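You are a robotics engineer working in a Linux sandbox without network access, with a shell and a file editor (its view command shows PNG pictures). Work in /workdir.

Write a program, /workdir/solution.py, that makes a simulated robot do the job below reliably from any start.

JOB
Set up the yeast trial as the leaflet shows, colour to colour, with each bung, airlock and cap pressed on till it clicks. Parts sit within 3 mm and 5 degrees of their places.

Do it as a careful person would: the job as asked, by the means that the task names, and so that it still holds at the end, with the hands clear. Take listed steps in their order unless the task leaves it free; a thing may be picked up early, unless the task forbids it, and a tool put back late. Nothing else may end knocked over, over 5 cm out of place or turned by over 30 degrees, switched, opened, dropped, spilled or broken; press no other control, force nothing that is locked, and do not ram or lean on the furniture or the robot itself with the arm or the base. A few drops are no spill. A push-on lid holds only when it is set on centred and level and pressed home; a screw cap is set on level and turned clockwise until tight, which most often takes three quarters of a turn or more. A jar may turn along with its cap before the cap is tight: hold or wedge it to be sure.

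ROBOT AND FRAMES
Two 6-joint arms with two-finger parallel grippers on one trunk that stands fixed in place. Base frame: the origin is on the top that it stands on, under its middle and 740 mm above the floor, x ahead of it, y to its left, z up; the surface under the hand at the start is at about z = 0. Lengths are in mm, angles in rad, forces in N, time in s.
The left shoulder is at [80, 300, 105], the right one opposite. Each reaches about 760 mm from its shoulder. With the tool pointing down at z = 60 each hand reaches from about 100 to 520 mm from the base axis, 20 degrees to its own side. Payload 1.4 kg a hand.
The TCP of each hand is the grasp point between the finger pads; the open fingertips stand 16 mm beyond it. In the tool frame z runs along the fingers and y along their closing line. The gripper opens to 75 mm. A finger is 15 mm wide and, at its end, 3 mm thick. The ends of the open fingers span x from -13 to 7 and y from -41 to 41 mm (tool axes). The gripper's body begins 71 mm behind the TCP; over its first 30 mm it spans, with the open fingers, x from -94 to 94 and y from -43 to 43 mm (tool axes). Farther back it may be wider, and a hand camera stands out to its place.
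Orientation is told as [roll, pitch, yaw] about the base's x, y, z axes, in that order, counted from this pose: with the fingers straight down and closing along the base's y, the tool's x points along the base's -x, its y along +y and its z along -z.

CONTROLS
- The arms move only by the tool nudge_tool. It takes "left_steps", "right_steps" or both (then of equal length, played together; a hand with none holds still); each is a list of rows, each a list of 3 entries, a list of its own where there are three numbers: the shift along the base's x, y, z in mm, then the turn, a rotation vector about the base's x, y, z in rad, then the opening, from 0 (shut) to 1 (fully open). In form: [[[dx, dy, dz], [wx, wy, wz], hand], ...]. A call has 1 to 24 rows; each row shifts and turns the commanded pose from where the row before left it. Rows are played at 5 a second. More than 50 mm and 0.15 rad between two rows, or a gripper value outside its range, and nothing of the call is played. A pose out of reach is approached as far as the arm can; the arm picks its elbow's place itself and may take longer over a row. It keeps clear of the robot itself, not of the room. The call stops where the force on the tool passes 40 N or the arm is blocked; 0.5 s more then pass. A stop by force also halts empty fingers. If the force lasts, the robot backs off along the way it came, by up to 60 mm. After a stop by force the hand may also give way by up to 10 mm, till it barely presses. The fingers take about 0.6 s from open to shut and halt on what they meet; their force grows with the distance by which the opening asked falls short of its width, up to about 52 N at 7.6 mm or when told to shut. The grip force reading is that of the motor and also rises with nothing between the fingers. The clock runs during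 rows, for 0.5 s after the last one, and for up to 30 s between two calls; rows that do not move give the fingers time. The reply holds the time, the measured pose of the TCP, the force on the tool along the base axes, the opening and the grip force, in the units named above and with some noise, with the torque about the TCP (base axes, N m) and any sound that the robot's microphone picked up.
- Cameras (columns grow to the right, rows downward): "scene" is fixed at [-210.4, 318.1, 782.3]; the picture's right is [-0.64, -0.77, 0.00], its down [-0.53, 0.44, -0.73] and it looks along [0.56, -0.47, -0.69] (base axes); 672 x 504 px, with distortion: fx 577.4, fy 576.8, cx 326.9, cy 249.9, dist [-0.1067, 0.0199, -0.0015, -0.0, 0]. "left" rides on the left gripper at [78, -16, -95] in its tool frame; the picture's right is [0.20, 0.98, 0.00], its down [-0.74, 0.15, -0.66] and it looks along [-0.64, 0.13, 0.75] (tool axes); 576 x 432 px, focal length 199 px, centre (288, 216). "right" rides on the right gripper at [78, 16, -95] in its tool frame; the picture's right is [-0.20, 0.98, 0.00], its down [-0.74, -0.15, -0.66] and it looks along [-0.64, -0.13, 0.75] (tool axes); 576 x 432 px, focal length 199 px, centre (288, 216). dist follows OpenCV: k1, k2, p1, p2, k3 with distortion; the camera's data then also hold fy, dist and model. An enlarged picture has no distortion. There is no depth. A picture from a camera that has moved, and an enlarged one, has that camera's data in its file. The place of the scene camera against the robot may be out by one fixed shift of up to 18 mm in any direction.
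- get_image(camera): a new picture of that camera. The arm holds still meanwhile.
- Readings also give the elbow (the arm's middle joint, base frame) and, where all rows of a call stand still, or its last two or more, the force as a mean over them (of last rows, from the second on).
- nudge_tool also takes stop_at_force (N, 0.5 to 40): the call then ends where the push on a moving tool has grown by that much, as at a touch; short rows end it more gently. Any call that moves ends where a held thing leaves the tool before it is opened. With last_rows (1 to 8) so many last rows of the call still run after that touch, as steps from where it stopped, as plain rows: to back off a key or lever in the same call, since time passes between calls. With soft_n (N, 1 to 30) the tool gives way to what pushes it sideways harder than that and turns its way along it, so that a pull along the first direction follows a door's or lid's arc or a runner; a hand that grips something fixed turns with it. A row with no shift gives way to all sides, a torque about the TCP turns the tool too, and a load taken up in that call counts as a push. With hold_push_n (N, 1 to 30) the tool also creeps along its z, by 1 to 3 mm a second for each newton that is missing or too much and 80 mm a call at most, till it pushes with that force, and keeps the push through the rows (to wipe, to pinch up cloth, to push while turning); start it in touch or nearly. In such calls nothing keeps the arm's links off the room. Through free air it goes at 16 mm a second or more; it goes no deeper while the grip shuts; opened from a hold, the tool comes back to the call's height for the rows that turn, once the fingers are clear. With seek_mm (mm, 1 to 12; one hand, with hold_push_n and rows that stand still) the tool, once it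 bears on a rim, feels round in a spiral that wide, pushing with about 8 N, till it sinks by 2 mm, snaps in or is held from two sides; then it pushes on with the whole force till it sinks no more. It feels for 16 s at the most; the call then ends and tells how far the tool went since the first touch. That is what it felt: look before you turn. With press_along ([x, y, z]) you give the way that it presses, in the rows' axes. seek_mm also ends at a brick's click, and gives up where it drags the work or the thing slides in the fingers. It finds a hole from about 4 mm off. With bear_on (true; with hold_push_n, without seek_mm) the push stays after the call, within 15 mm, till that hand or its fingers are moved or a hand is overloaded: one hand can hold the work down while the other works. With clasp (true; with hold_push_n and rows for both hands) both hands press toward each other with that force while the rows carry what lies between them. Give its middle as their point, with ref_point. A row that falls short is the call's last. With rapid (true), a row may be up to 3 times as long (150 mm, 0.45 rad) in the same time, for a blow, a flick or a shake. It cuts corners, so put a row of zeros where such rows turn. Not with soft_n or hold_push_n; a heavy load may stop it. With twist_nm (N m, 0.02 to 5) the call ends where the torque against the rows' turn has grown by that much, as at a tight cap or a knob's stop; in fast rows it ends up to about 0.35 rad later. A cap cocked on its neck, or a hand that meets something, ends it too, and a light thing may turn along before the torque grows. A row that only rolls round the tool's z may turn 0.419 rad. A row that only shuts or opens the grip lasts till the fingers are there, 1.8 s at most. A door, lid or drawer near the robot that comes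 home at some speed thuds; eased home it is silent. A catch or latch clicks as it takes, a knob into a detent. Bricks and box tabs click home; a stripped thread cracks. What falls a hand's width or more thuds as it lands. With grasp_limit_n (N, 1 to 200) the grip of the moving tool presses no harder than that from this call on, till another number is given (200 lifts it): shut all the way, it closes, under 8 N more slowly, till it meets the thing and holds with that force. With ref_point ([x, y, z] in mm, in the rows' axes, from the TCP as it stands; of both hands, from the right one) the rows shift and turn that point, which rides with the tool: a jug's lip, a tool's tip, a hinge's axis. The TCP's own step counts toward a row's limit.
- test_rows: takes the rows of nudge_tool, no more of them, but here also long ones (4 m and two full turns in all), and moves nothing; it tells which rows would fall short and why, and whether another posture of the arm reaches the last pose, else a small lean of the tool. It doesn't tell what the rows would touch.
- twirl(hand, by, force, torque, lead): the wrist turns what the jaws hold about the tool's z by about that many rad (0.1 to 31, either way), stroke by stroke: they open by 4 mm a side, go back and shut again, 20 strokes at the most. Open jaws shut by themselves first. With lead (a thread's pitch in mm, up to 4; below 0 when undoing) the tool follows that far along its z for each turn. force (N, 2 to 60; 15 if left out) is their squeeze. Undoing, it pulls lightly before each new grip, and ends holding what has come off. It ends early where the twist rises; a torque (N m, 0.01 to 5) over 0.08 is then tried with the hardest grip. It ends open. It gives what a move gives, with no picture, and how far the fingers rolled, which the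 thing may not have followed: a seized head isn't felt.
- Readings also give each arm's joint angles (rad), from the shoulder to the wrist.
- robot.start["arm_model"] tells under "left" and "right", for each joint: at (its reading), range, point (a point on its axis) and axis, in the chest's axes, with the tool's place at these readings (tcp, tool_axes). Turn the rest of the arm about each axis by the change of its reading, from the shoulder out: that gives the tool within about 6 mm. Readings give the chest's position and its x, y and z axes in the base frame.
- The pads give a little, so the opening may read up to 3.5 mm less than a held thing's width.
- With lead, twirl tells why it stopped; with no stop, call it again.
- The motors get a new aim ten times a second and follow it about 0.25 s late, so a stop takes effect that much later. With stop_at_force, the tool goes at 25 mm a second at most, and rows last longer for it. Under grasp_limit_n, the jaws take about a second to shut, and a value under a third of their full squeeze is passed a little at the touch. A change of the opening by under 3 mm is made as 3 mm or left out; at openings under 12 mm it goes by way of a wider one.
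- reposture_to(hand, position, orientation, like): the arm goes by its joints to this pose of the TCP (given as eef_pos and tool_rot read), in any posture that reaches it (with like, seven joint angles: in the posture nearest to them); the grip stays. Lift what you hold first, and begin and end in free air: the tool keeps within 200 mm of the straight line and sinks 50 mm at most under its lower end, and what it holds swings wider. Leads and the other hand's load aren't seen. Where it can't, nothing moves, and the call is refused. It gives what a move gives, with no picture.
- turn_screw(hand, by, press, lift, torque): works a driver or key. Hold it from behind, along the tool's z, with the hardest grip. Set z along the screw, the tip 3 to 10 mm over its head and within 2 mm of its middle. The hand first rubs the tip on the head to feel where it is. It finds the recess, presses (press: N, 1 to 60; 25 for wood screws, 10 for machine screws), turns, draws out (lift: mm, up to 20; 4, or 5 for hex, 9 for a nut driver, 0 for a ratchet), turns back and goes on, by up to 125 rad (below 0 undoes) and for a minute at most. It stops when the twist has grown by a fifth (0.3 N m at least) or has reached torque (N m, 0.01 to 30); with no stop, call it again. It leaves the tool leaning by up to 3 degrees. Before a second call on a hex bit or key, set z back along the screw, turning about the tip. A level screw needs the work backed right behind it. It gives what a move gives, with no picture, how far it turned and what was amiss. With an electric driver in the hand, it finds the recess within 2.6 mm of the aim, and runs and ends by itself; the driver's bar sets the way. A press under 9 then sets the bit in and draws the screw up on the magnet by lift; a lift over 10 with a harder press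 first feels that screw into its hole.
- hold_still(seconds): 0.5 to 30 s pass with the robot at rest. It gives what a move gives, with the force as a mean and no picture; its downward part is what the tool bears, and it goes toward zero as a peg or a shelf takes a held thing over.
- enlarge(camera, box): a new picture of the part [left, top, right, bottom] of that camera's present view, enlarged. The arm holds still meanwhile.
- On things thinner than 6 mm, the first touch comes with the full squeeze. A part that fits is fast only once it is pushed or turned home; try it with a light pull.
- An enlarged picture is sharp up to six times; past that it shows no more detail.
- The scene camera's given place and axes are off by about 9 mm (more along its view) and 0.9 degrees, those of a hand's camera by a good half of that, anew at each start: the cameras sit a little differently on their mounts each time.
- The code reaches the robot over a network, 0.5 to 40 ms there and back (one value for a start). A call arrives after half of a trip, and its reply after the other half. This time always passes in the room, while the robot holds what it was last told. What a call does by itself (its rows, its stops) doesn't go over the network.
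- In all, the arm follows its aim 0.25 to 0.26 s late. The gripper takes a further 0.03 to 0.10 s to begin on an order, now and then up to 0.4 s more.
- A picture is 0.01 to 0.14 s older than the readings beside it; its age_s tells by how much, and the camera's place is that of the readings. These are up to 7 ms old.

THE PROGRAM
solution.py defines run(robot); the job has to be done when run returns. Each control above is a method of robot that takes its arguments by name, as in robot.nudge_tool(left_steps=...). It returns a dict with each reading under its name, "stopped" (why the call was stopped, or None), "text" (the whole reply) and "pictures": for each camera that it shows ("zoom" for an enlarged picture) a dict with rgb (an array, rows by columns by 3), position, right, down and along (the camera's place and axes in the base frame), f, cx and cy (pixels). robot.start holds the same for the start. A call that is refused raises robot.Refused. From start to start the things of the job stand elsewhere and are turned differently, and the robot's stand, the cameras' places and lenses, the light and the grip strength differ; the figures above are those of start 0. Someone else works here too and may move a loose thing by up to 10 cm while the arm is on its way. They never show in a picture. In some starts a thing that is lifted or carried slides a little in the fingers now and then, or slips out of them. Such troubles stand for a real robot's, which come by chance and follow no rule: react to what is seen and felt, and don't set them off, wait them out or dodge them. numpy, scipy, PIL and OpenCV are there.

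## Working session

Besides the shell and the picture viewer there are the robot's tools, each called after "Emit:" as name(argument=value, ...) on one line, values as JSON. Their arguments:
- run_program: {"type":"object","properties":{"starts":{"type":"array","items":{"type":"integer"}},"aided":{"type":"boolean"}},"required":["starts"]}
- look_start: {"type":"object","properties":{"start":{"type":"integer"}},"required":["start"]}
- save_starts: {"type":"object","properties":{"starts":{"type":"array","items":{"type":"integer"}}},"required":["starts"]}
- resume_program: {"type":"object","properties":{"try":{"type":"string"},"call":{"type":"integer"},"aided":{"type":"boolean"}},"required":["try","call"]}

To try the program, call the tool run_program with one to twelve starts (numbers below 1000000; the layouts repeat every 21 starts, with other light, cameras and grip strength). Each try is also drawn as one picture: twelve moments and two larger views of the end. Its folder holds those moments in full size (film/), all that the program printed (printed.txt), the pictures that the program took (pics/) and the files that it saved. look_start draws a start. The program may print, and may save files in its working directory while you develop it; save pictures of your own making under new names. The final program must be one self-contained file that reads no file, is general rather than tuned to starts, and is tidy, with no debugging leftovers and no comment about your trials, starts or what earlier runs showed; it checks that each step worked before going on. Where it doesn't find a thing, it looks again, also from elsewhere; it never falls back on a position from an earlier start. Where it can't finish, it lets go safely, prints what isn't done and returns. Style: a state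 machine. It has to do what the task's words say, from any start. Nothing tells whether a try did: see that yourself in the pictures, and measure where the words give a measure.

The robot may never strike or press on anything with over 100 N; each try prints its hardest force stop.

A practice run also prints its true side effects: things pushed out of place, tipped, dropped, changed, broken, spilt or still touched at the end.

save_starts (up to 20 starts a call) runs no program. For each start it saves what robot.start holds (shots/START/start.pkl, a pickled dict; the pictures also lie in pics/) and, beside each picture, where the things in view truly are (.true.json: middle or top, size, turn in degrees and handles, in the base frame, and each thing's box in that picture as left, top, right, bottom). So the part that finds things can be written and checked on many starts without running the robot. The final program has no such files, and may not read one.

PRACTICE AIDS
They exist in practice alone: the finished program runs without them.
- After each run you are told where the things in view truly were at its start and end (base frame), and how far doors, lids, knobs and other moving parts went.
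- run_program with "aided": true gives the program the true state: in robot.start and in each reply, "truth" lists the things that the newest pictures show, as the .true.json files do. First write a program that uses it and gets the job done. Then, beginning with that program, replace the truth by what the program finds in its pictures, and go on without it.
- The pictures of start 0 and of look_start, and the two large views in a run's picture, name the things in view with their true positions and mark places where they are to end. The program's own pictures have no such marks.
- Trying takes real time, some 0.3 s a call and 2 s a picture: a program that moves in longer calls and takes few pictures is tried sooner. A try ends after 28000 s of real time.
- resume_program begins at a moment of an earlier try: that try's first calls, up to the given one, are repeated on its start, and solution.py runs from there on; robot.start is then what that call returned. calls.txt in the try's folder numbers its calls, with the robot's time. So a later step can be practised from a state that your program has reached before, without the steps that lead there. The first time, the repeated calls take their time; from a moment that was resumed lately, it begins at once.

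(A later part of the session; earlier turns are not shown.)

```bash
cd /workdir; cat m/g_plan.py m/h_robot.py
```

```text
# ---------------------------------------------------------------- free space

CEILING = 282.0  # nothing on the table is taller
STAND_OFF = 50.0  # the length of the straight way to and from a grasp
STEPS_OFF = np.linspace(0.2, 1, 5) * STAND_OFF
JOINT_LEVERS = np.array([500, 450, 350, 220, 170, 110.0])


def apart(postures, others):
    """About how far the hand moves between each of the postures and each of the others."""
    return cdist(postures * JOINT_LEVERS, others * JOINT_LEVERS)


class World:
    """What is known of the table, and the ways that are free for the arms."""

    def __init__(self, arms):
        self.arms = arms
        self.things, self.wells = {}, None
        self.doubt = CEILING  # below this height there may be things that are not known
        self.daring = 0.0  # how much of the usual margin a grasp may do without
        self.setbacks = Counter()  # for each part, how often handling it has gone wrong
        self.random = np.random.default_rng(1)

    def other(self, arm):
        return self.arms[arm is self.arms[0]]

    def parts(self):
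        return [thing for thing in self.things.values() if thing.kind in KINDS]

    def missing(self):
        """The kinds and colours of the parts whose place is not known."""
        return [(kind, colour) for kind in KINDS for colour in COLOURS
                if f'{colour} {kind}' not in self.things]

    def missing_height(self):
        return max((max(SHAPES[kind].height, 42) for kind, _ in self.missing()), default=0)

    def support(self, part):
        """The thing that a part goes into or onto."""
        below = KINDS.index(part.kind) - 1
        return self.things.get('cork rack' if below < 0 else f'{part.colour} {KINDS[below]}')

    def seat(self, part):
        """The pose that a part has when it is home."""
        support = self.support(part)
        if part.kind == 'bottle':
            return support.pose @ self.wells[part.colour]
        return support.pose @ shift(0, 0, support.shape.height - part.shape.sinks)

    def gap(self, part):
        """How far a part that is on its seat is from home; infinite if it is not on its seat."""
        off = inverse(self.seat(part)) @ part.pose
        on_seat = length(off[:2, 3]) < 4.5 and lean(off) < 12 * DEG
        return off[2, 3] if on_seat and off[2, 3] < part.shape.catch + 5 else np.inf

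    def foreseen(self, part):
        """The world as it may be when a part's turn comes: all others up to its kind are home."""
        later = copy(self)
        later.things = dict(self.things)
        for kind, colour in itertools.product(KINDS[:KINDS.index(part.kind) + 1], COLOURS):
            other = Thing(kind, colour, np.eye(4), home=True)
            if str(other) != str(part):
                other.pose, later.things[str(other)] = later.seat(other), other
        return later

    def obstacles(self, arm, leave_out=(), parked=False):
        other = self.other(arm)
        centres, radii = other.balls(other.rest if parked else other.angles, OPEN)
        solids = TRUNK + [solid(shift(centre), (0, 0, radius), radius, 25)
                          for k, (centre, radius) in enumerate(zip(centres, radii))
                          if radius > 15 or k % 9 == 0]
        for thing in self.things.values():
            if thing not in leave_out and thing is not arm.held:
                solids += thing.solids(6 if thing.kind == 'leaflet' else 0)
        return solids

    def clearance(self, arm, angles, opening, solids, load=None):
        """The narrowest gap round the arm and its load (a part and its grasp), per posture."""
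        result = np.full(len(angles), -99.0)
        valid = np.nonzero(leeway(angles) > -0.3)[0]
        for some in np.array_split(valid, len(valid) // 200 + 1) if len(valid) else ():
            centres, radii = arm.balls(angles[some], opening)
            if load:
                part, grasp = load
                balls = part.balls()
                poses = arm.tool(angles[some]) @ inverse(grasp)
                centres = np.concatenate([centres, apply(poses, balls[:, :3])], 1)
                radii = np.r_[radii, balls[:, 3]]
            height = centres[..., 2] - radii
            height -= self.doubt * (length(centres[..., :2] - arm.foot[:2, 3]) + radii > 170)
            height *= np.where(radii < 4, 3, 1)  # fingertips may come closer to the table
            result[some] = np.min([gaps(centres, radii, solids), height.min(1),
                                   arm.own_gap(angles[some], centres[:, WRIST:], radii[WRIST:]),
                                   centres[..., 0].min(1) + 160], 0)
            if arm.barred:
                away = apart(angles[some], np.array(arm.barred)).min(1)
                result[some] = np.minimum(result[some], away / 3 - 10)
            if load and part.kind == 'bottle':
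                result[some[lean(poses) > max(20 * DEG, lean(part.pose) + 5 * DEG)]] = -99.0
        return result

    def way_out(self, arm, tool, opening, solids, load=None):
        """The best direction for a straight move away from a pose of the tool, and the room on it."""
        ways = unit(np.array([UP - 0.8 * tool[:3, 2], UP, 0.3 * UP - tool[:3, 2]]))
        if load:
            balls = load[0].balls()
            if gaps(apply(tool @ inverse(load[1]), balls[:, :3])[None], balls[:, 3], solids)[0] < -3:
                ways, load = UP[None], None  # it sits in something
        postures = arm.solve(np.array([shift(way * step) @ tool for way in ways for step in STEPS_OFF]))
        room = np.minimum(self.clearance(arm, postures, opening, solids, load) + self.daring,
                          60 * leeway(postures) - 1).reshape(len(ways), -1).clip(-6, 6)
        best = (room.min(1) + room.mean(1) / 10).argmax()
        return ways[best], room[best]

    def waypoints(self, ends, count):
        """Random postures round the way between two; most keep the hand's attitude."""
        random = self.random
        blend = np.clip(random.uniform(-0.5, 1.5, (count, 2)), 0, 1)[:, [0, 1, 1, 1, 1, 1]]
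        sizes = random.uniform(0.05, 0.7, (count, 3)) * (random.random((count, 3)) < (0.6, 1, 0.4))
        scatter = random.normal(size=(count, 6)) * sizes[:, [0, 1, 1, 2, 2, 2]]
        scatter[:, 3] -= scatter[:, 1:3].sum(1)
        postures = ends[0] + blend * (ends[1] - ends[0]) + scatter
        return postures[leeway(postures) > 0.05]

    def route(self, arm, goal, opening):
        """Postures that lead freely from the arm's present one to the goal, or None.

        Paths grow from both ends till they meet; the margin shrinks if they are slow to.
        """
        solids, load = self.obstacles(arm), arm.held and (arm.held, arm.grasp)
        ends = np.array([arm.angles, goal])
        room = self.clearance(arm, ends, opening, solids, load)

        def free(postures):
            near_end = np.minimum(room, 0.6 * margin) - 1.5 + 0.004 * margin * apart(postures, ends)
            return (self.clearance(arm, postures, opening, solids, load)
                    > np.minimum(margin, near_end.min(1)))

        def passable(starts, stops):
            spans, clear = length((stops - starts) * JOINT_LEVERS), np.ones(len(stops), bool)
            for count in 2 ** np.arange(8):
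                some, shares = clear & (spans > 14 * count), (np.arange(count)[:, None] + 0.5) / count
                postures = starts[some, None] + shares * (stops - starts)[some, None]
                clear[some] = free(postures.reshape(-1, 6)).reshape(-1, count).all(1)
            return clear

        def tips(tree):
            return np.array([path[-1] for path in tree])

        def cost(path):
            return (length(np.diff(path, axis=0) * JOINT_LEVERS) + 40).sum()

        trees = [[[end]] for end in ends]
        for margin, count in ((25, 0), (25, 60), (25, 200), (18, 300), (14, 500), (10, 800)):
            nodes = self.waypoints(ends, count)
            nodes = nodes[free(nodes)]
            for tree in trees:
                direct = passable(tips(tree)[[0] * len(nodes)], nodes)
                parents = np.where(direct, 0, apart(nodes, tips(tree)).argmin(1))
                joined = direct.copy()
                joined[parents > 0] = passable(tips(tree)[parents[parents > 0]], nodes[parents > 0])
                tree += [tree[parent] + [node] for parent, node in zip(parents[joined], nodes[joined])]
            first, second = map(tips, trees)
            distances = apart(first, second)
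            pairs = np.unique([(0, 0), *enumerate(distances.argmin(1)),
                               *zip(distances.argmin(0), itertools.count())], axis=0)
            pairs = pairs[passable(first[pairs[:, 0]], second[pairs[:, 1]])]
            if len(pairs):
                return min((trees[0][i] + trees[1][k][::-1] for i, k in pairs), key=cost)[1:-1] + [goal]
        return None

    def viewpoints(self, arm, targets, count, distance, facing):
        """Unlike postures that together give the best sight of the targets, in a handy order."""
        low, high = (-1.7, -0.7, -1.1, -1.3, -1.3, -1.9), (1.7, 1.5, 1.2, 1.4, 1.3, 1.9)
        angles = self.random.uniform(low, high, (8000, 6))
        tools = arm.tool(angles)
        angles = angles[(tools[:, 2, 3] > max(110, self.doubt)) & (tools[:, 2, 2] < 0.1)
                        & (np.abs(tools[:, 1, 3]) < 640) & (leeway(angles) > 0.05)]
        room = self.clearance(arm, angles, OPEN, self.obstacles(arm))
        angles = angles[room > (14 if self.doubt == CEILING else 35)]
        lens, cameras = View(arm, WIDE), arm.camera(angles)
        seen = lens.shows(apply(lens.pose @ inverse(cameras), targets), 25)
        sight = cameras[:, None, :3, 3] - targets
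        worth = (seen * np.minimum(1, distance / length(sight)) ** 2
                 * np.clip(1.5 * unit(sight) @ facing, 0, 1))
        need, novelty, chosen = np.ones(len(targets)), np.ones(len(angles)), []
        for _ in range(count):
            best = np.argmax(worth @ need * novelty)
            chosen.append(angles[best])
            need *= 1 - 0.75 * np.sqrt(worth[best])
            novelty *= 1 - 0.9 * np.exp(-(length((angles - angles[best])[:, 1:]) / 0.9) ** 2)
            novelty[best] = 0
        tour = [arm.angles]
        while chosen:
            tour.append(chosen.pop(apart(np.array(chosen), tour[-1][None]).argmin()))
        return tour[1:]


# ---------------------------------------------------------------- moving and looking

STROKE, STROKE_PACE = 16.0, 2.0  # the length of a fine move, and of each of its rows


class Rig:
    """The robot's controls in terms of the calibrated arms."""

    def __init__(self, robot):
        self.robot = robot
        self.arms = [Arm(name, robot.start) for name in ('left', 'right')]
        self.world = World(self.arms)
        self.snaps = 0

    def call(self, control, **arguments):
        """Uses one of the robot's controls, and listens for parts that snap home."""
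        try:
            reply = getattr(self.robot, control)(**arguments)
        except self.robot.Refused as refusal:
            raise Trouble(f'a call was refused: {refusal}') from refusal
        self.snaps += any('snap' in line or 'click' in line
                          for line in reply['text'].splitlines() if line.startswith('heard'))
        return reply

    def nudge(self, arm, steps, **options):
        """Plays one call's rows. Tells whether all of them were played."""
        reply = self.call('nudge_tool', **arm.rows(steps), **options)
        for each in self.arms:
            each.update(reply)
        self.reply = reply  # DEV
        trace(self, arm, reply)  # DEV
        if reply['stopped'] or re.search('measured one|out of reach', reply['text']):
            log('STOP', reply['stopped'], [k for k in reply if k not in self.robot.start and 'mean' not in k and 'allow' not in k])  # DEV
            arm.aim, arm.heading = arm.reading, np.zeros(6)
            return False
        return True

    def ask(self, arm, aims):
        """Makes sure that the robot will take the arm through these poses."""
        verdict = self.call('test_rows', **arm.rows(difference(aims[:-1], aims[1:])))['text']
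        if short := re.search(r'fall short: rows? ([\d, ]*\d)', verdict):
            log('BARRED', arm.name, len(aims), verdict[:230], arm.motor_angles(aims[int(short[1].split(',')[0])]) / DEG)  # DEV
            arm.barred += [arm.motor_angles(aims[int(row)]) for row in short[1].split(',')]
            raise Barred(f'the {arm.name} arm would fall short')

    def play(self, arm, readings, ask=True, **options):
        """Commands these poses in turn. Tells whether all of them were played."""
        aims = [arm.aim]
        for reading in readings:
            start, step = aims[-1], difference(aims[-1], reading)
            count = int(max(length(step[:3]) / 49, length(step[3:]) / 0.148)) + 1
            aims += [moved(start, step * (k + 1) / count) for k in range(count)]
        for first in range(0, len(aims) - 1, 24):
            some = np.array(aims[first:first + 25])
            if ask:
                self.ask(arm, some)
            for aim in some[1:]:
                arm.command(aim)
            if not self.nudge(arm, difference(some[:-1], some[1:]), **options):
                return False
        return True

    def sweep(self, arm, postures, pace=1.0):
        """Goes through the postures, easing into and out of each."""
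        path = [arm.angles]
        for goal in postures:
            start = path[-1]
            trail = arm.motor_pose(np.linspace(start, goal, 9))
            steps = difference(trail[:-1], trail[1:])
            size = 8 * max(length(steps[:, :3]).max() / 48, length(steps[:, 3:]).max() / 0.145)
            share = np.linspace(0, 1, int(1.3 * size / pace) + 3)[1:, None]
            share -= 0.3 * np.sin(2 * np.pi * share) / (2 * np.pi)
            path += [*(start + (goal - start) * share), goal]
        if not self.play(arm, arm.motor_pose(np.array(path[1:]))):
            raise Trouble(f'the {arm.name} arm was stopped on its way')

    def travel(self, arm, goal):
        for _ in range(4):
            postures = self.world.route(arm, goal, max(arm.opening, arm.width))
            if postures is None:
                break
            with suppress(Barred):
                return self.sweep(arm, postures, 0.7 if arm.held else 1.0)
        raise Trouble(f'the {arm.name} arm finds no free way')

    def follow(self, arm, postures, lag=None, **options):
        """Goes through nearby postures. Tells whether nothing stopped the arm.

        The commands run ahead by lag, or else by as much as the joints are likely to trail.
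        """
        if not leeway(postures).min() > -3 * DEG:
            raise Trouble(f'the {arm.name} arm cannot reach there')
        if lag is None:
            turning = np.abs(postures[-1] - arm.angles) > DRAG / 2
            heading = np.sign(np.diff([arm.angles, *postures], axis=0))
            lag = arm.lag() + turning * DRAG * (heading - arm.heading)
        aims = postures + lag - yielding(postures, arm.push)
        return self.play(arm, arm.motor_pose(np.clip(aims, LOWER, UPPER)), **options)

    def glide(self, arm, tool, step=10.0, **options):
        """Moves the tool straight to a true pose, by this many millimetres a row."""
        start = arm.tool()
        change = difference(start, tool)
        count = int(max(length(change[:3]) / step, length(change[3:]) / (0.008 * step))) + 1
        poses = np.array([moved(start, change * (k + 1) / count) for k in range(count)])
        return self.follow(arm, arm.solve(poses), **options)

    def creep(self, arm, step):
        """Goes on from the end of a stroke, at its pace."""
        return self.glide(arm, shift(step) @ arm.tool(), STROKE_PACE, lag=arm.lag())

    def stroke(self, arm, goal, way=UP, gain=1.0):
        """Backs off along a way, and brings the tool or its load to a true pose at a steady pace.

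        Friction ends all such strokes alike, so each makes good what the one before it missed.
        """
        grasp = arm.grasp if arm.held else np.eye(4)
        start = arm.tool() @ inverse(grasp)
        step = difference(start, goal)
        step[3:] *= length(step[3:]) > 1.2 * DEG
        back = np.r_[STROKE / 2, STROKE:-1:-STROKE_PACE]
        postures = arm.solve(np.array([shift(each * way) for each in back])
                             @ moved(start, gain * step) @ grasp)
        postures[:, 0] -= 4 * BACKLASH[0] * back / STROKE
        if not self.follow(arm, postures, arm.lag()):
            raise Trouble(f'the {arm.name} hand met something')

    def bear(self, arm, tool, push, lag):
        """Pushes down with this force from a true pose, or from where the tool is if that is lower.

        No other call comes between two pushes, since only the reply to a move tells of sounds.
        """
        arm.push = push
        tool = shift(min(0, arm.tool()[2, 3] - tool[2, 3]) * UP) @ tool
        return self.follow(arm, arm.solve(tool[None]), lag, ask=False)

    def settle(self, arm, tool, way=UP, within=1.5):
        """Brings the empty hand to a true pose."""
        if not self.glide(arm, tool, 5):
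            raise Trouble(f'the {arm.name} hand met something')
        first = difference(arm.tool(), tool); tries = 0  # DEV
        for gain in (1, 1, 0.5):
            if length(difference(arm.tool(), tool)[:3]) > within + 2 * (arm.angles[2] < STRAIGHT):
                self.stroke(arm, tool, way, gain)
                tries += 1  # DEV
        log('   settle', first[:3], first[3:] / DEG, tries, difference(arm.tool(), tool) / [1, 1, 1, DEG, DEG, DEG])  # DEV

    def set_fingers(self, arm, opening, **options):
        arm.opening = min(opening, OPEN)
        self.nudge(arm, np.zeros((1, 6)), **options)

    def parked(self, arm):
        return np.abs(arm.angles - arm.rest).max() < 0.1

    def park(self, arm):
        if not self.parked(arm):
            self.travel(arm, arm.rest)

    def look(self, arm):
        picture = self.call('get_image', camera=arm.name)['pictures'][arm.name]
        return View(arm, picture, self.world.other(arm))

    def tour(self, arm, targets, count, distance, facing=UP):
        """Views of the targets from as many of this number of postures as the arm gets to."""
        views = []
        self.park(self.world.other(arm))
        for posture in self.world.viewpoints(arm, targets, count, distance, facing):
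            with suppress(Trouble):
                self.travel(arm, posture)
                views.append(self.look(arm))
        return views

    def zoom(self, arm, points):
        """An enlarged view of the points, or None where they lie outside the picture."""
        lens = View(arm, WIDE)
        pixels = lens.project(points[lens.shows(points, past_hand=False)])[0]
        if len(pixels) < len(points) / 2:
            return None
        low, high = pixels.min(0), pixels.max(0)
        half = lens.size / 2 * np.clip(((high - low + 24) / lens.size).max() * 1.1, 1 / 6, 0.9)
        middle = np.clip((low + high) / 2, half, lens.size - half)
        box = np.r_[middle - half, middle + half].round().astype(int).tolist()
        picture = self.call('enlarge', camera=arm.name, box=box)['pictures']['zoom']
        return View(arm, picture, self.world.other(arm))
```

```bash
cd /workdir; cat m/i_survey.py m/j_grasp.py
```

```text
# ---------------------------------------------------------------- the survey

class Survey:
    """Calibrates the arms and fills the world with what stands on the table."""

    def __init__(self, rig):
        self.rig, self.arms, self.world = rig, rig.arms, rig.world
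        self.views = []

    def run(self):
        """Looks from above the tallest thing till all is found, then closer."""
        world = self.world
        for arm in self.arms:
            self.rig.sweep(arm, [np.r_[arm.angles[0], arm.rest[1:]]])
        table = table_grid(50).reshape(-1, 3)
        for count in (12, 7, 7):
            self.tour(table[table[:, 1] < 500], count, 300)
            if len(world.things) == 3 + len(KINDS) * len(COLOURS):
                break
        if not {'cork rack', 'white leaflet'} <= set(world.things):
            raise Trouble('the rack or the leaflet is not to be seen')
        world.doubt = world.missing_height()
        self.tour(np.array([thing.middle for thing in world.things.values()
                            if thing.kind != 'leaflet']), 10, 200)
        world.wells = self.read_labels()

    def read_labels(self):
        """Reads the rack's labels; where they are not clear, it looks at its sides from nearer."""
        rack, things = self.world.things['cork rack'], self.world.things.values()
        front = np.sign(-rack.middle @ rack.pose[:3, 1])
        for side in (front, -front) * 3:
            if wells := find_wells(rack, self.views, things):
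                return wells
            labels = label_points(rack, side)[:, 2]
            for arm in self.arms:
                self.views += self.rig.tour(arm, labels, 3, 200, side * rack.pose[:3, 1])
        raise Trouble("the rack's labels cannot be read")

    def tour(self, targets, count, distance):
        """Each arm looks at the targets on its side from several postures."""
        for arm in sorted(self.arms, key=lambda arm: self.rig.parked(arm)):
            own = targets[(length(targets - arm.foot[:3, 3]) < REACH)
                          & (targets[:, 1] * arm.side > -260)]
            self.views += self.rig.tour(arm, own, count, distance)
        self.find(self.calibrate())

    def calibrate(self):
        for arm in self.arms:
            own = [view for view in self.views if view.arm is arm]
            arm.white = table_white(own)
            arm.mount = moved(arm.mount, np.median(
                [difference(arm.mount, inverse(view.reading) @ view.reported) for view in own], 0))
        for view in self.views:
            view.place()
        return calibrate(self.arms, self.views)

    def find(self, points):
        """Finds the things anew, after a calibration."""
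        leaflet, rack = find_leaflet(points), find_block('rack', 'cork', self.views)
        stand = rack and find_block('stand', 'wood', self.views, [rack])
        found = [thing for thing in (leaflet, rack, stand) if thing]
        for usual, colour in itertools.product((True, False), COLOURS):
            have = [thing.kind for thing in found if thing.colour == colour]
            if kinds := [kind for kind in KINDS if kind not in have]:
                found += [part for _, part in find_parts(self.views, colour, kinds, found, usual)]
        self.world.things = {str(thing): thing for thing in found}
        self.level(found)

    def level(self, things):
        """Makes the plane that the things stand on z = 0."""
        standing = [thing for thing in things if thing.kind not in ('leaflet', 'airlock')
                    and lean(thing.pose) < 2 * DEG]
        feet = np.array([fit(thing, best_views(thing, self.views, 8), ON_TABLE * (1, 1, 5, 1, 1, 1))
                         [0][:3, 3] for thing in standing]).reshape(-1, 3)
        terms, weights = np.c_[feet[:, 1], -feet[:, 0], np.ones(len(feet))], np.ones(len(feet))
        for _ in range(10):
            plane = np.linalg.solve(terms.T * weights @ terms + np.diag([1e4, 1e4, 0.01]),
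                                    terms.T * weights @ -feet[:, 2])
            weights = 1 / (1 + (terms @ plane + feet[:, 2]) ** 2)
        log('level', plane * [57, 57, 1], (terms @ plane + feet[:, 2]).round(1))  # DEV
        correction = motion([0, 0, plane[2], plane[0], plane[1], 0])
        for arm in self.arms:
            arm.level = correction @ arm.level
        for view in self.views:
            view.place()
        for thing in things:
            thing.pose = shift(apply(correction, thing.pose[:3, 3])[0] - thing.pose[:3, 3]) @ thing.pose


# ---------------------------------------------------------------- choosing grasps

SPIN = 6 * DEG
SPINS = turn(2, np.arange(60) * SPIN)
HOVER = 8.0                        # how far over its seat a part is first lined up
WIDE_GAP, NARROW_GAP = 22.0, 14.0  # how much wider than a part the fingers take and leave it
DETOUR_COST = 6.0                  # of putting a part down on the way, to take it anew


@dataclass
class Grasps:
    """Poses of the tool in a part's frame: before the fingers shut, and once they have turned it."""
    before: np.ndarray
    after: np.ndarray
    costs: np.ndarray
    width: float
    gap: float = WIDE_GAP

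    def shut(self, costs):
        return replace(self, before=self.after, costs=costs)


def grasps(arm, part, grips, width, gap=WIDE_GAP, tilt_step=10, skews=(0,), cost=0.0):
    """The ways in which the hand fits round a part at these grips; the first grips cost least."""
    choices = list(itertools.product(enumerate(grips), range(-180, 180, tilt_step), skews))
    before, after = (np.array([shift(0, 0, height) @ turn(0, share * skew * DEG)
                               @ turn(1, np.pi - tilt * DEG) @ shift(-x, 0, -z)
                               for (_, (height, x, z)), tilt, skew in choices]) for share in (1, 0))
    costs = np.array([cost + 0.6 * rank + abs(skew) / 12 for (rank, _), _, skew in choices])
    fits = np.ones(len(choices), bool)
    for poses, wider, least in ((before, gap, 2), (after, 2, 0)):
        hand = arm.hand_balls(width + wider)
        fits &= gaps(apply(poses, hand[:, :3]), hand[:, 3], part.at(np.eye(4)).solids()) > least
    return Grasps(before[fits], after[fits], costs[fits], width, gap)


def firm_grasps(arm, part):
    return grasps(arm, part, part.shape.grips, part.shape.width)


def stretched_grasps(arm, part):
    """Sets of grasps that reach farther, and are only good for bringing a part nearer."""
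    skews = (0, -12, 12, -24, 24) if part.kind == 'airlock' else (0,)
    return [grasps(arm, part, grips, width, NARROW_GAP + 2, 2, skews, 3 + 2 * rank)
            for rank, (width, *grips) in enumerate(part.shape.far_grips)]


@dataclass
class Stance:
    """A pose of the tool at a part, and the direction in which the open hand leaves it."""
    cost: float
    arm: Arm
    tool: np.ndarray
    way: np.ndarray
    grasp: np.ndarray
    width: float
    opening: float


class Stances:
    """The ways in which an arm can 'take', 'leave' or 'seat' a part in one pose."""

    def __init__(self, world, arm, part, pose, role, choices):
        self.world, self.arm, self.role = world, arm, role
        self.part, self.pose, self.grasps = part, pose, choices
        self.opening = choices.width + (choices.gap if role == 'take' else NARROW_GAP)
        self.solids = world.obstacles(arm, [part], parked=True)
        useful = np.isfinite(choices.costs)
        self.tools = pose @ SPINS @ choices.before[:, None]
        angles, slant = np.full(self.tools.shape[:2] + (6,), np.nan), np.abs(self.tools[..., 2, 1])
        angles[useful] = arm.solve(self.tools[useful])
        valid = (leeway(angles) > 0.04) & (slant < 0.6 + 0.1 * world.daring)
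        angles = angles[valid]
        room = world.clearance(arm, angles, self.opening, self.solids) + world.daring
        push = max(3, part.shape.force * (role == 'seat'))
        self.costs, self.ways = np.full(valid.shape, np.inf), {}
        self.costs[valid] = (np.interp(room, (-1, 3, 6, 12, 25), (12, 3.3, 1.7, 0.8, 0.4), left=np.inf)
                             + 0.2 / leeway(angles) + 10 * slant[valid]
                             + length(yielding(angles, push) * (6, 6, 6, 6, 12, 12)))
        whims = world.random.uniform(0, min(world.setbacks[str(part)], 3), len(choices.costs))
        self.costs += (choices.costs + whims)[:, None]  # after a setback, other grasps get a turn
        if role == 'seat':
            ahead = [np.roll(np.isfinite(self.costs), k, 1)
                     for k in range(int(part.shape.twist / SPIN) + 1)]
            self.costs += 1.7 * SPIN * (~np.logical_and.accumulate(ahead)).sum(0)

    def elsewhere(self, pose, role):
        """The stances in another pose of the part, with those grasps that are of use in this one."""
        choices = self.grasps.shut(np.where(np.isfinite(self.costs.min(1)), 0, np.inf))
        return Stances(self.world, self.arm, self.part, pose, role, choices)

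    def best(self, index):
        """The cheapest stance with one grasp that can also be reached and left, or None."""
        grasp = self.grasps.after[index]
        while np.isfinite(self.costs[index].min()):
            key = (index, self.costs[index].argmin())
            if key not in self.ways:
                self.ways[key] = self.way(self.tools[key], grasp)
            if self.ways[key] is not None:
                return Stance(self.costs[key], self.arm, self.tools[key], self.ways[key], grasp,
                              self.grasps.width, self.opening)
            self.costs[key] = np.inf
        return None

    def cheapest(self):
        """The cheapest stance with any of the grasps, or None."""
        while np.isfinite(least := self.costs.min(initial=np.inf)):
            stance = self.best(self.costs.min(1).argmin())
            if stance and stance.cost <= least:
                return stance
        return None

    def way(self, tool, grasp):
        """The direction in which the hand comes and goes, or None where it has no room."""
        world, arm, part = self.world, self.arm, self.part
        if self.role == 'seat':
            rise = np.linspace(0, part.shape.sinks + HOVER + STROKE, 5)
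            postures = arm.solve(np.array([shift(each * UP) @ tool for each in rise]))
            if (leeway(postures).min() < 0.03
                    or world.clearance(arm, postures, self.opening, self.solids).min() < 3 - world.daring):
                return None
        elif world.way_out(arm, tool, self.grasps.width, self.solids, (part, grasp))[1].min() < 1:
            return None
        way, room = world.way_out(arm, tool, self.opening, self.solids + part.at(self.pose).solids())
        return way if room.min() > 1 else None


# ---------------------------------------------------------------- planning moves

@dataclass
class Move:
    """A plan to take a part with one arm and to 'seat', 'refit' or 'leave' it at a goal."""
    cost: float
    part: Thing
    take: Stance
    goal: np.ndarray
    role: str


def cheapest(choices):
    return min(filter(None, choices), key=lambda choice: choice.cost, default=None)


def pair_up(take, leave):
    """The cheapest move that has the same grasp in both poses, or None."""
    while True:
        totals = take.costs.min(1) + leave.costs.min(1)
        index = totals.argmin()
        if np.isinf(totals[index]):
            return None
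        start, end = take.best(index), leave.best(index)
        if start and end and start.cost + end.cost <= totals[index]:
            return Move(totals[index], take.part, start, leave.pose, leave.role)


def roomy_spots(world, part):
    """Free spots on the table: between the arms, and then part of the way there from a far part."""
    solids = TRUNK + [each for thing in world.things.values() for each in thing.solids()
                      if all(thing is not arm.held for arm in world.arms)]
    spots = np.array(list(itertools.product(range(160, 701, 30), range(-450, 451, 30), [0.0])))
    room = gaps(spots[:, None] + 15 * UP, 0, solids)
    foot = min((arm.foot[:3, 3] for arm in world.arms), key=lambda foot: length(foot - part.middle))
    gain = length((part.middle - foot)[:2]) - length((spots - foot)[:, :2])
    between = (spots[:, 0] < 470) & (np.abs(spots[:, 1]) < 370)
    for allowed, ideal, count in ((between, (300, 0, 0), 8), (~between & (gain > 50), part.middle, 4)):
        worth = np.minimum(room, 100) - 0.15 * length(spots - ideal)
        allowed = allowed & (room > 58)
        for _ in range(count):
            if allowed.any():
                spot = spots[allowed][worth[allowed].argmax()]
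                allowed &= length(spots - spot) > 110
                yield spot


def resting_places(world, part):
    """Poses on roomy spots: as the part should lie, and else as it does lie.

    A part that is upside down is turned over in two moves, so it should lie on its side.
    """
    lying = part.kind == 'airlock' or (part.kind != 'bottle' and lean(part.pose) > 135 * DEG)
    tilts = [lying * np.pi / 2]
    if abs(lean(part.pose) - tilts[0]) > 20 * DEG and not any(arm.held for arm in world.arms):
        tilts.append(lean(part.pose))
    for spot, tilt in itertools.product(roomy_spots(world, part), tilts):
        for yaw in range(0, 360, 30) if np.sin(tilt) > 0.2 else (0,):
            pose = shift(spot) @ turn(2, yaw * DEG) @ turn(1, tilt) @ shift(0, 0, -part.shape.height / 2)
            yield shift(0, 0, -resting_height(part.shape, pose)) @ pose


def in_the_way(world, part):
    """The loose parts that lie where a part is to go."""
    balls = part.balls()
    centres = apply(world.seat(part), balls[:, :3])[None]
    return [other for other in world.parts() if not other.home and other is not part
            and gaps(centres, balls[:, 3], other.solids())[0] < 2]


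def plan_seating(world, part):
    """The move that brings a part to its seat, or takes hold of it there if it is not yet home."""
    if in_the_way(world, part):
        return None
    seat = world.seat(part)
    role = 'take' if np.isinf(world.gap(part)) else 'seat'
    takes = [Stances(world, arm, part, part.pose, role, firm_grasps(arm, part)) for arm in world.arms]
    if role == 'take':
        return cheapest(pair_up(take, take.elsewhere(seat, 'seat')) for take in takes)
    stance = cheapest(take.cheapest() for take in takes)
    return stance and Move(0.0, part, stance, seat, 'refit')


def ways_to_take(world, part):
    """Sets of stances at a part; with stretched grasps where the firm ones are poor."""
    takes = [Stances(world, arm, part, part.pose, 'take', firm_grasps(arm, part)) for arm in world.arms]
    firm = cheapest(take.cheapest() for take in takes)
    if not firm or firm.cost > DETOUR_COST:
        takes += [Stances(world, arm, part, part.pose, 'take', choices)
                  for arm in world.arms for choices in stretched_grasps(arm, part)]
    return [take for take in takes if take.cheapest()]


def plan_detour(world, part):
    """A move to a resting place; if it can be, to one from which the part can later be seated."""
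    takes, later, moves = ways_to_take(world, part), world.foreseen(part), []
    seats = [Stances(later, arm, part, later.seat(part), 'seat', firm_grasps(arm, part))
             for arm in world.arms]
    for pose in resting_places(world, part):
        first = cheapest(pair_up(take, take.elsewhere(pose, 'leave')) for take in takes)
        if first:
            second = cheapest(pair_up(seat.elsewhere(pose, 'take'), seat) for seat in seats)
            moves.append(replace(first, cost=DETOUR_COST + first.cost / 2 + (second.cost if second else 99)))
        if sum(move.cost < 99 for move in moves) >= (8 if lean(pose) > DEG else 2):
            break
    return cheapest(moves)


def plan_vacating(world, part):
    """A detour for a part that lies in another one's seat."""
    return cheapest(plan_detour(world, other) for other in in_the_way(world, part))


def plan_clearing(world, part):
    """A detour for a neighbour that keeps the hand from a part."""
    others = [other for other in world.parts() if other is not part and not other.home]
    for other in sorted(others, key=lambda other: length(other.middle - part.middle))[:4]:
        cleared = copy(world)
        cleared.things = {name: thing for name, thing in world.things.items() if thing is not other}
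        if plan_detour(cleared, part) and (move := plan_detour(world, other)):
            return move
    return None


def plan_ahead(world, part):
    """A move that helps a part which would be hard to seat from where it is when its turn comes."""
    later = world.foreseen(part)
    direct = plan_seating(later, part)
    if in_the_way(later, part) or (direct and direct.cost < 2 * DETOUR_COST):
        return None
    move = cheapest([direct, plan_detour(world, part)]) or plan_clearing(world, part)
    return None if move is direct else move
```

```bash
cd /workdir; sed -n 1,250p m/k_job.py
```

```text
# ---------------------------------------------------------------- the job

# How far a part may be from where it is expected: along, and about, the base's or the tool's axes.
AT_REST = np.array([5, 5, 2, 1.5 * DEG, 1.5 * DEG, 6 * DEG])
IN_HAND = np.array([4, 1.2, 4, 1.5 * DEG, 8 * DEG, 1.5 * DEG])
IN_STACK = np.array([3, 3, 2, 0.4 * DEG, 0.4 * DEG, 0])
JUST_SET = np.array([3, 3, 4, 4 * DEG, 4 * DEG, 0])
TUMBLED = np.array([5, 5, 4, 7 * DEG, 7 * DEG, 7 * DEG])
TRIES = 12     # for each part
SEARCHES = 5   # for each part
TROUBLES = 30  # in all


class Sighting(Enum):
    SEEN = auto()
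    HIDDEN = auto()
    ABSENT = auto()


class State(Enum):
    SURVEY = auto()
    CHOOSE = auto()
    APPROACH = auto()
    GRIP = auto()
    LIFT = auto()
    LOOSEN = auto()
    CARRY = auto()
    LINE_UP = auto()
    INSERT = auto()
    PRESS = auto()
    TWIST = auto()
    SET_DOWN = auto()
    RELEASE = auto()
    CHECK = auto()
    SEARCH = auto()
    RECOVER = auto()
    LET_GO = auto()
    FINISH = auto()
    DONE = auto()


class Job:
    """The state machine. Each state is the method of its name, and gives the next state."""

    def __init__(self, robot):
        self.rig = Rig(robot)
        self.world = self.rig.world
        self.arm = self.rig.arms[0]
        self.part = self.move = self.target = self.lag = None
        self.snaps = 0  # how many had been heard when the part came to its seat
        self.fast = False  # whether the part has stood a pull, and lifted its support
        self.tries, self.last_seen = Counter(), {}
        self.vetted = set()  # the parts that can stay where they are till their turn comes

    def run(self):
        state = State.SURVEY
        while state is not State.DONE:
            log(state.name, self.part or '')  # DEV
            try:
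                state = getattr(self, state.name.lower())()
            except (Trouble, ValueError) as trouble:
                log('TROUBLE', trouble if isinstance(trouble, Trouble) else traceback.format_exc())  # DEV
                print(f'{state.name}: {trouble}')
                self.tries['troubles'] += 1
                self.tries[str(self.part)] -= isinstance(trouble, Barred)
                self.world.setbacks[str(self.part)] += 1
                state = State.FINISH if state is State.SURVEY else State.RECOVER

    # ------------------------------------------------------------ helpers

    @property
    def support(self):
        return self.world.support(self.part)

    @property
    def width(self):
        return self.move.take.width

    def snapped(self):
        return self.rig.snaps > self.snaps

    def measure(self, part, spread, axes=np.eye(3), may_flip=False):
        """Looks closely at a part, and corrects its pose if it is seen."""
        blockers = [each for thing in self.world.things.values()
                    if thing is not part and thing.kind != 'leaflet'
                    for each in thing.solids(2 * (thing.kind not in KINDS))]
        view = self.rig.zoom(self.arm, apply(part.pose, rings(*sum(part.shape.profile, []))))
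        if not view:
            return Sighting.HIDDEN
        pose, edges = align(part, view, spread, axes, blockers)
        if may_flip:
            flip, flip_edges = align(part.flipped(), view, spread, axes, blockers)
            pose, edges = (flip, flip_edges) if flip_edges > edges + 0.1 else (pose, edges)
        colour, in_sight = coloured_share(part, pose, view, blockers), wireframe(part, pose, view, blockers)[2]
        shot('m', part, view, pose, edges, blockers)  # DEV
        log('   measure', part, edges, colour, in_sight, ctr(part, pose), 'd', difference(part.pose, pose)[:3], tr(part))  # DEV
        if np.greater_equal((edges, colour), part.shape.shown).all():
            part.pose = pose
            return Sighting.SEEN
        return Sighting.HIDDEN if in_sight < 0.45 else Sighting.ABSENT

    def holding(self):
        return 0.55 * self.width < self.arm.width < self.width + 4

    def check_grasp(self):
        """Makes sure that the part is in the hand, and sees how it lies there."""
        arm, part = self.arm, self.part
        if not self.holding():
            raise Trouble(f'the {part} is not between the fingers')
        sighting = self.measure(part, IN_HAND, arm.tool()[:3, :3])
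        if sighting is not Sighting.SEEN:
            sighting = self.measure(part, 2 * IN_HAND, arm.tool()[:3, :3])
        arm.grasp = inverse(part.pose) @ arm.tool()
        if sighting is Sighting.ABSENT and self.move.role != 'leave':
            raise Trouble(f'the {part} lies askew in the hand')

    def sight(self):
        """Looks at a support that may have moved, and aims anew. Tells whether the seat is sure."""
        sure = self.part.kind == 'bottle' or self.measure(self.support, IN_STACK) is Sighting.SEEN
        self.aim()
        log('   line', self.part.pose[:3, 3] - self.target[:3, 3], lean(inverse(self.target) @ self.part.pose) / DEG, tr(self.part), tr(self.support))  # DEV
        return sure

    def aim(self):
        """Aims at the seat; a bottle that has met the rim of its well tries along a spiral."""
        misses = self.tries[f'blocked {self.part}'] * (self.part.kind == 'bottle') % 8
        aside = turn(2, 2.4 * misses) @ shift(2.6 * np.sqrt(misses), 0, 0)
        self.target = respun(self.world.seat(self.part) @ aside, self.part.pose)

    def stance(self, pose, role):
        """The best way to bring the held part to a pose, or None."""
        grasp = self.arm.grasp[None]
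        choices = Grasps(grasp, grasp, np.zeros(1), self.width)
        return Stances(self.world, self.arm, self.part, pose, role, choices).cheapest()

    def misalignment(self):
        """How far the held part is off its seat's axis, with two degrees counted as a millimetre."""
        off = inverse(self.target) @ self.part.pose
        return max(length(off[:2, 3]), lean(off) / (2 * DEG))

    def over_target(self, height):
        return self.target @ shift(0, 0, height)

    def sink_to(self, height):
        """Lowers the held part along its seat's axis. Tells how far it stays above this height."""
        def excess():
            return self.part.pose[2, 3] - self.over_target(height)[2, 3]

        free = self.rig.creep(self.arm, -max(excess(), 0) * self.target[:3, 2])
        miss = difference(self.over_target(height), self.part.pose)  # DEV
        log('   in', height, miss[:3], miss[3:] / DEG, 'F', self.arm.force, 'w', self.arm.width, tr(self.part), tr(self.support))  # DEV
        return excess() if free else np.inf

    def cocked(self):
        """Whether a part that is held lightly has caught on its seat's rim and tipped."""
        if self.part.kind not in ('bung', 'cap'):
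            return False
        self.check_grasp()
        return lean(inverse(self.target) @ self.part.pose) > 6 * DEG

    def withdraw(self, least=-4):
        """Takes the hand straight away, as far as it has this room. Tells whether nothing held it up."""
        arm = self.arm
        way, room = self.world.way_out(arm, arm.tool(), arm.width, self.world.obstacles(arm),
                                       arm.held and (arm.held, arm.grasp))
        tools = [shift(step * way) @ arm.tool()
                 for step in STEPS_OFF[np.logical_and.accumulate(room > least)]]
        return not tools or self.rig.follow(arm, arm.solve(np.array(tools)))

    def lose(self, part):
        self.last_seen[str(part)] = part.middle * (1, 1, 0)
        self.world.things.pop(str(part), None)

    def plan(self):
        """The next move, keeping to the leaflet's order of the kinds of parts; or None."""
        world = self.world
        loose = [part for part in world.parts() if not part.home and self.tries[str(part)] < TRIES]
        for part in loose:
            if part not in self.vetted and (move := plan_ahead(world, part)):
                self.tries[str(part)] += move.part is not part
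                return move
            self.vetted.add(part)
        planners = (plan_vacating, plan_seating, plan_detour, plan_clearing)
        for kind, daring, planner in itertools.product(KINDS, (0, 4, 8), planners):
            world.daring = daring
            due = [part for part in loose if part.kind == kind and world.support(part)
                   and (kind == 'bottle' or world.support(part).home)]
            if move := cheapest(planner(world, part) for part in due):
                return move
        return None

    # ------------------------------------------------------------ states

    def survey(self):
        Survey(self.rig).run()
        save_state(self, 'state.pkl')  # DEV
        for thing in self.world.things.values(): log(thing, ctr(thing), tr(thing))  # DEV
        return State.CHOOSE

    def choose(self):
        world = self.world
        save_state(self, f'state{LOG[1]}.pkl')  # DEV
        if self.tries['troubles'] > TROUBLES:
            return State.FINISH
        if any(self.tries[f'search {colour} {kind}'] < SEARCHES for kind, colour in world.missing()):
            return State.SEARCH
        world.doubt = world.daring = 0
        move = self.plan()
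        if not move or self.tries[str(move.part)] >= TRIES:
            return State.FINISH
        self.move, self.part, self.arm, self.snaps = move, move.part, move.take.arm, self.rig.snaps
        self.tries.update({str(move.part): 1, f'{move.role} {move.part}': 1})
        self.tries['line-ups'] = self.tries['recoveries'] = 0
        self.fast = False
        self.vetted.discard(move.part)
        grasp = move.take.grasp  # DEV
        log('   move', self.part, self.arm.name, move.role, move.cost, world.daring, 'w', self.width, 'h', grasp[2, 3], 'tilt', np.arctan2(length(grasp[:2, 2]) * np.sign(grasp[2, 0] * -1), -grasp[2, 2]) / DEG, self.arm.solve(move.take.tool) / DEG, move.goal[:2, 3])  # DEV
        return State.APPROACH

    def approach(self):
        """Brings the hand near to the part, and sees from there where exactly it is."""
        rig, arm, part, take, role = self.rig, self.arm, self.part, self.move.take, self.move.role
        rig.park(self.world.other(arm))
        arm.opening = take.opening
        rig.travel(arm, arm.solve(shift(STAND_OFF * take.way) @ take.tool))
        planned, grasp = part.pose, inverse(part.pose) @ take.tool
        usual = min(lean(planned), abs(lean(planned) - np.pi / 2 * (part.kind == 'airlock'))) < 3 * DEG
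        spread = JUST_SET if role == 'refit' else AT_REST if usual else TUMBLED
        for share, may_flip in ((0.9, part.kind != 'bottle'), (0.45, False)):
            rig.glide(arm, shift(share * STAND_OFF * take.way) @ part.pose @ grasp)
            if self.measure(part, spread, may_flip=may_flip) is Sighting.ABSENT:
                self.lose(part)
                raise Trouble(f'the {part} is not where it was')
            if role != 'refit' and lean(inverse(planned) @ part.pose) > 10 * DEG:
                return State.CHOOSE
        take.tool = part.pose @ grasp
        return State.GRIP

    def grip(self):
        rig, arm, part, take = self.rig, self.arm, self.part, self.move.take
        rig.settle(arm, take.tool, take.way)
        rig.set_fingers(arm, 0, grasp_limit_n=part.shape.squeeze)
        log('   grip', arm.width, rig.reply[arm.name + '_gripper_force'], arm.force)  # DEV
        if not self.holding():
            raise Trouble(f'the fingers missed the {part}')
        arm.held, arm.grasp = part, take.grasp @ inverse(take.tool) @ arm.tool()
        part.pose = arm.tool() @ inverse(arm.grasp)
        if self.move.role != 'refit':
```

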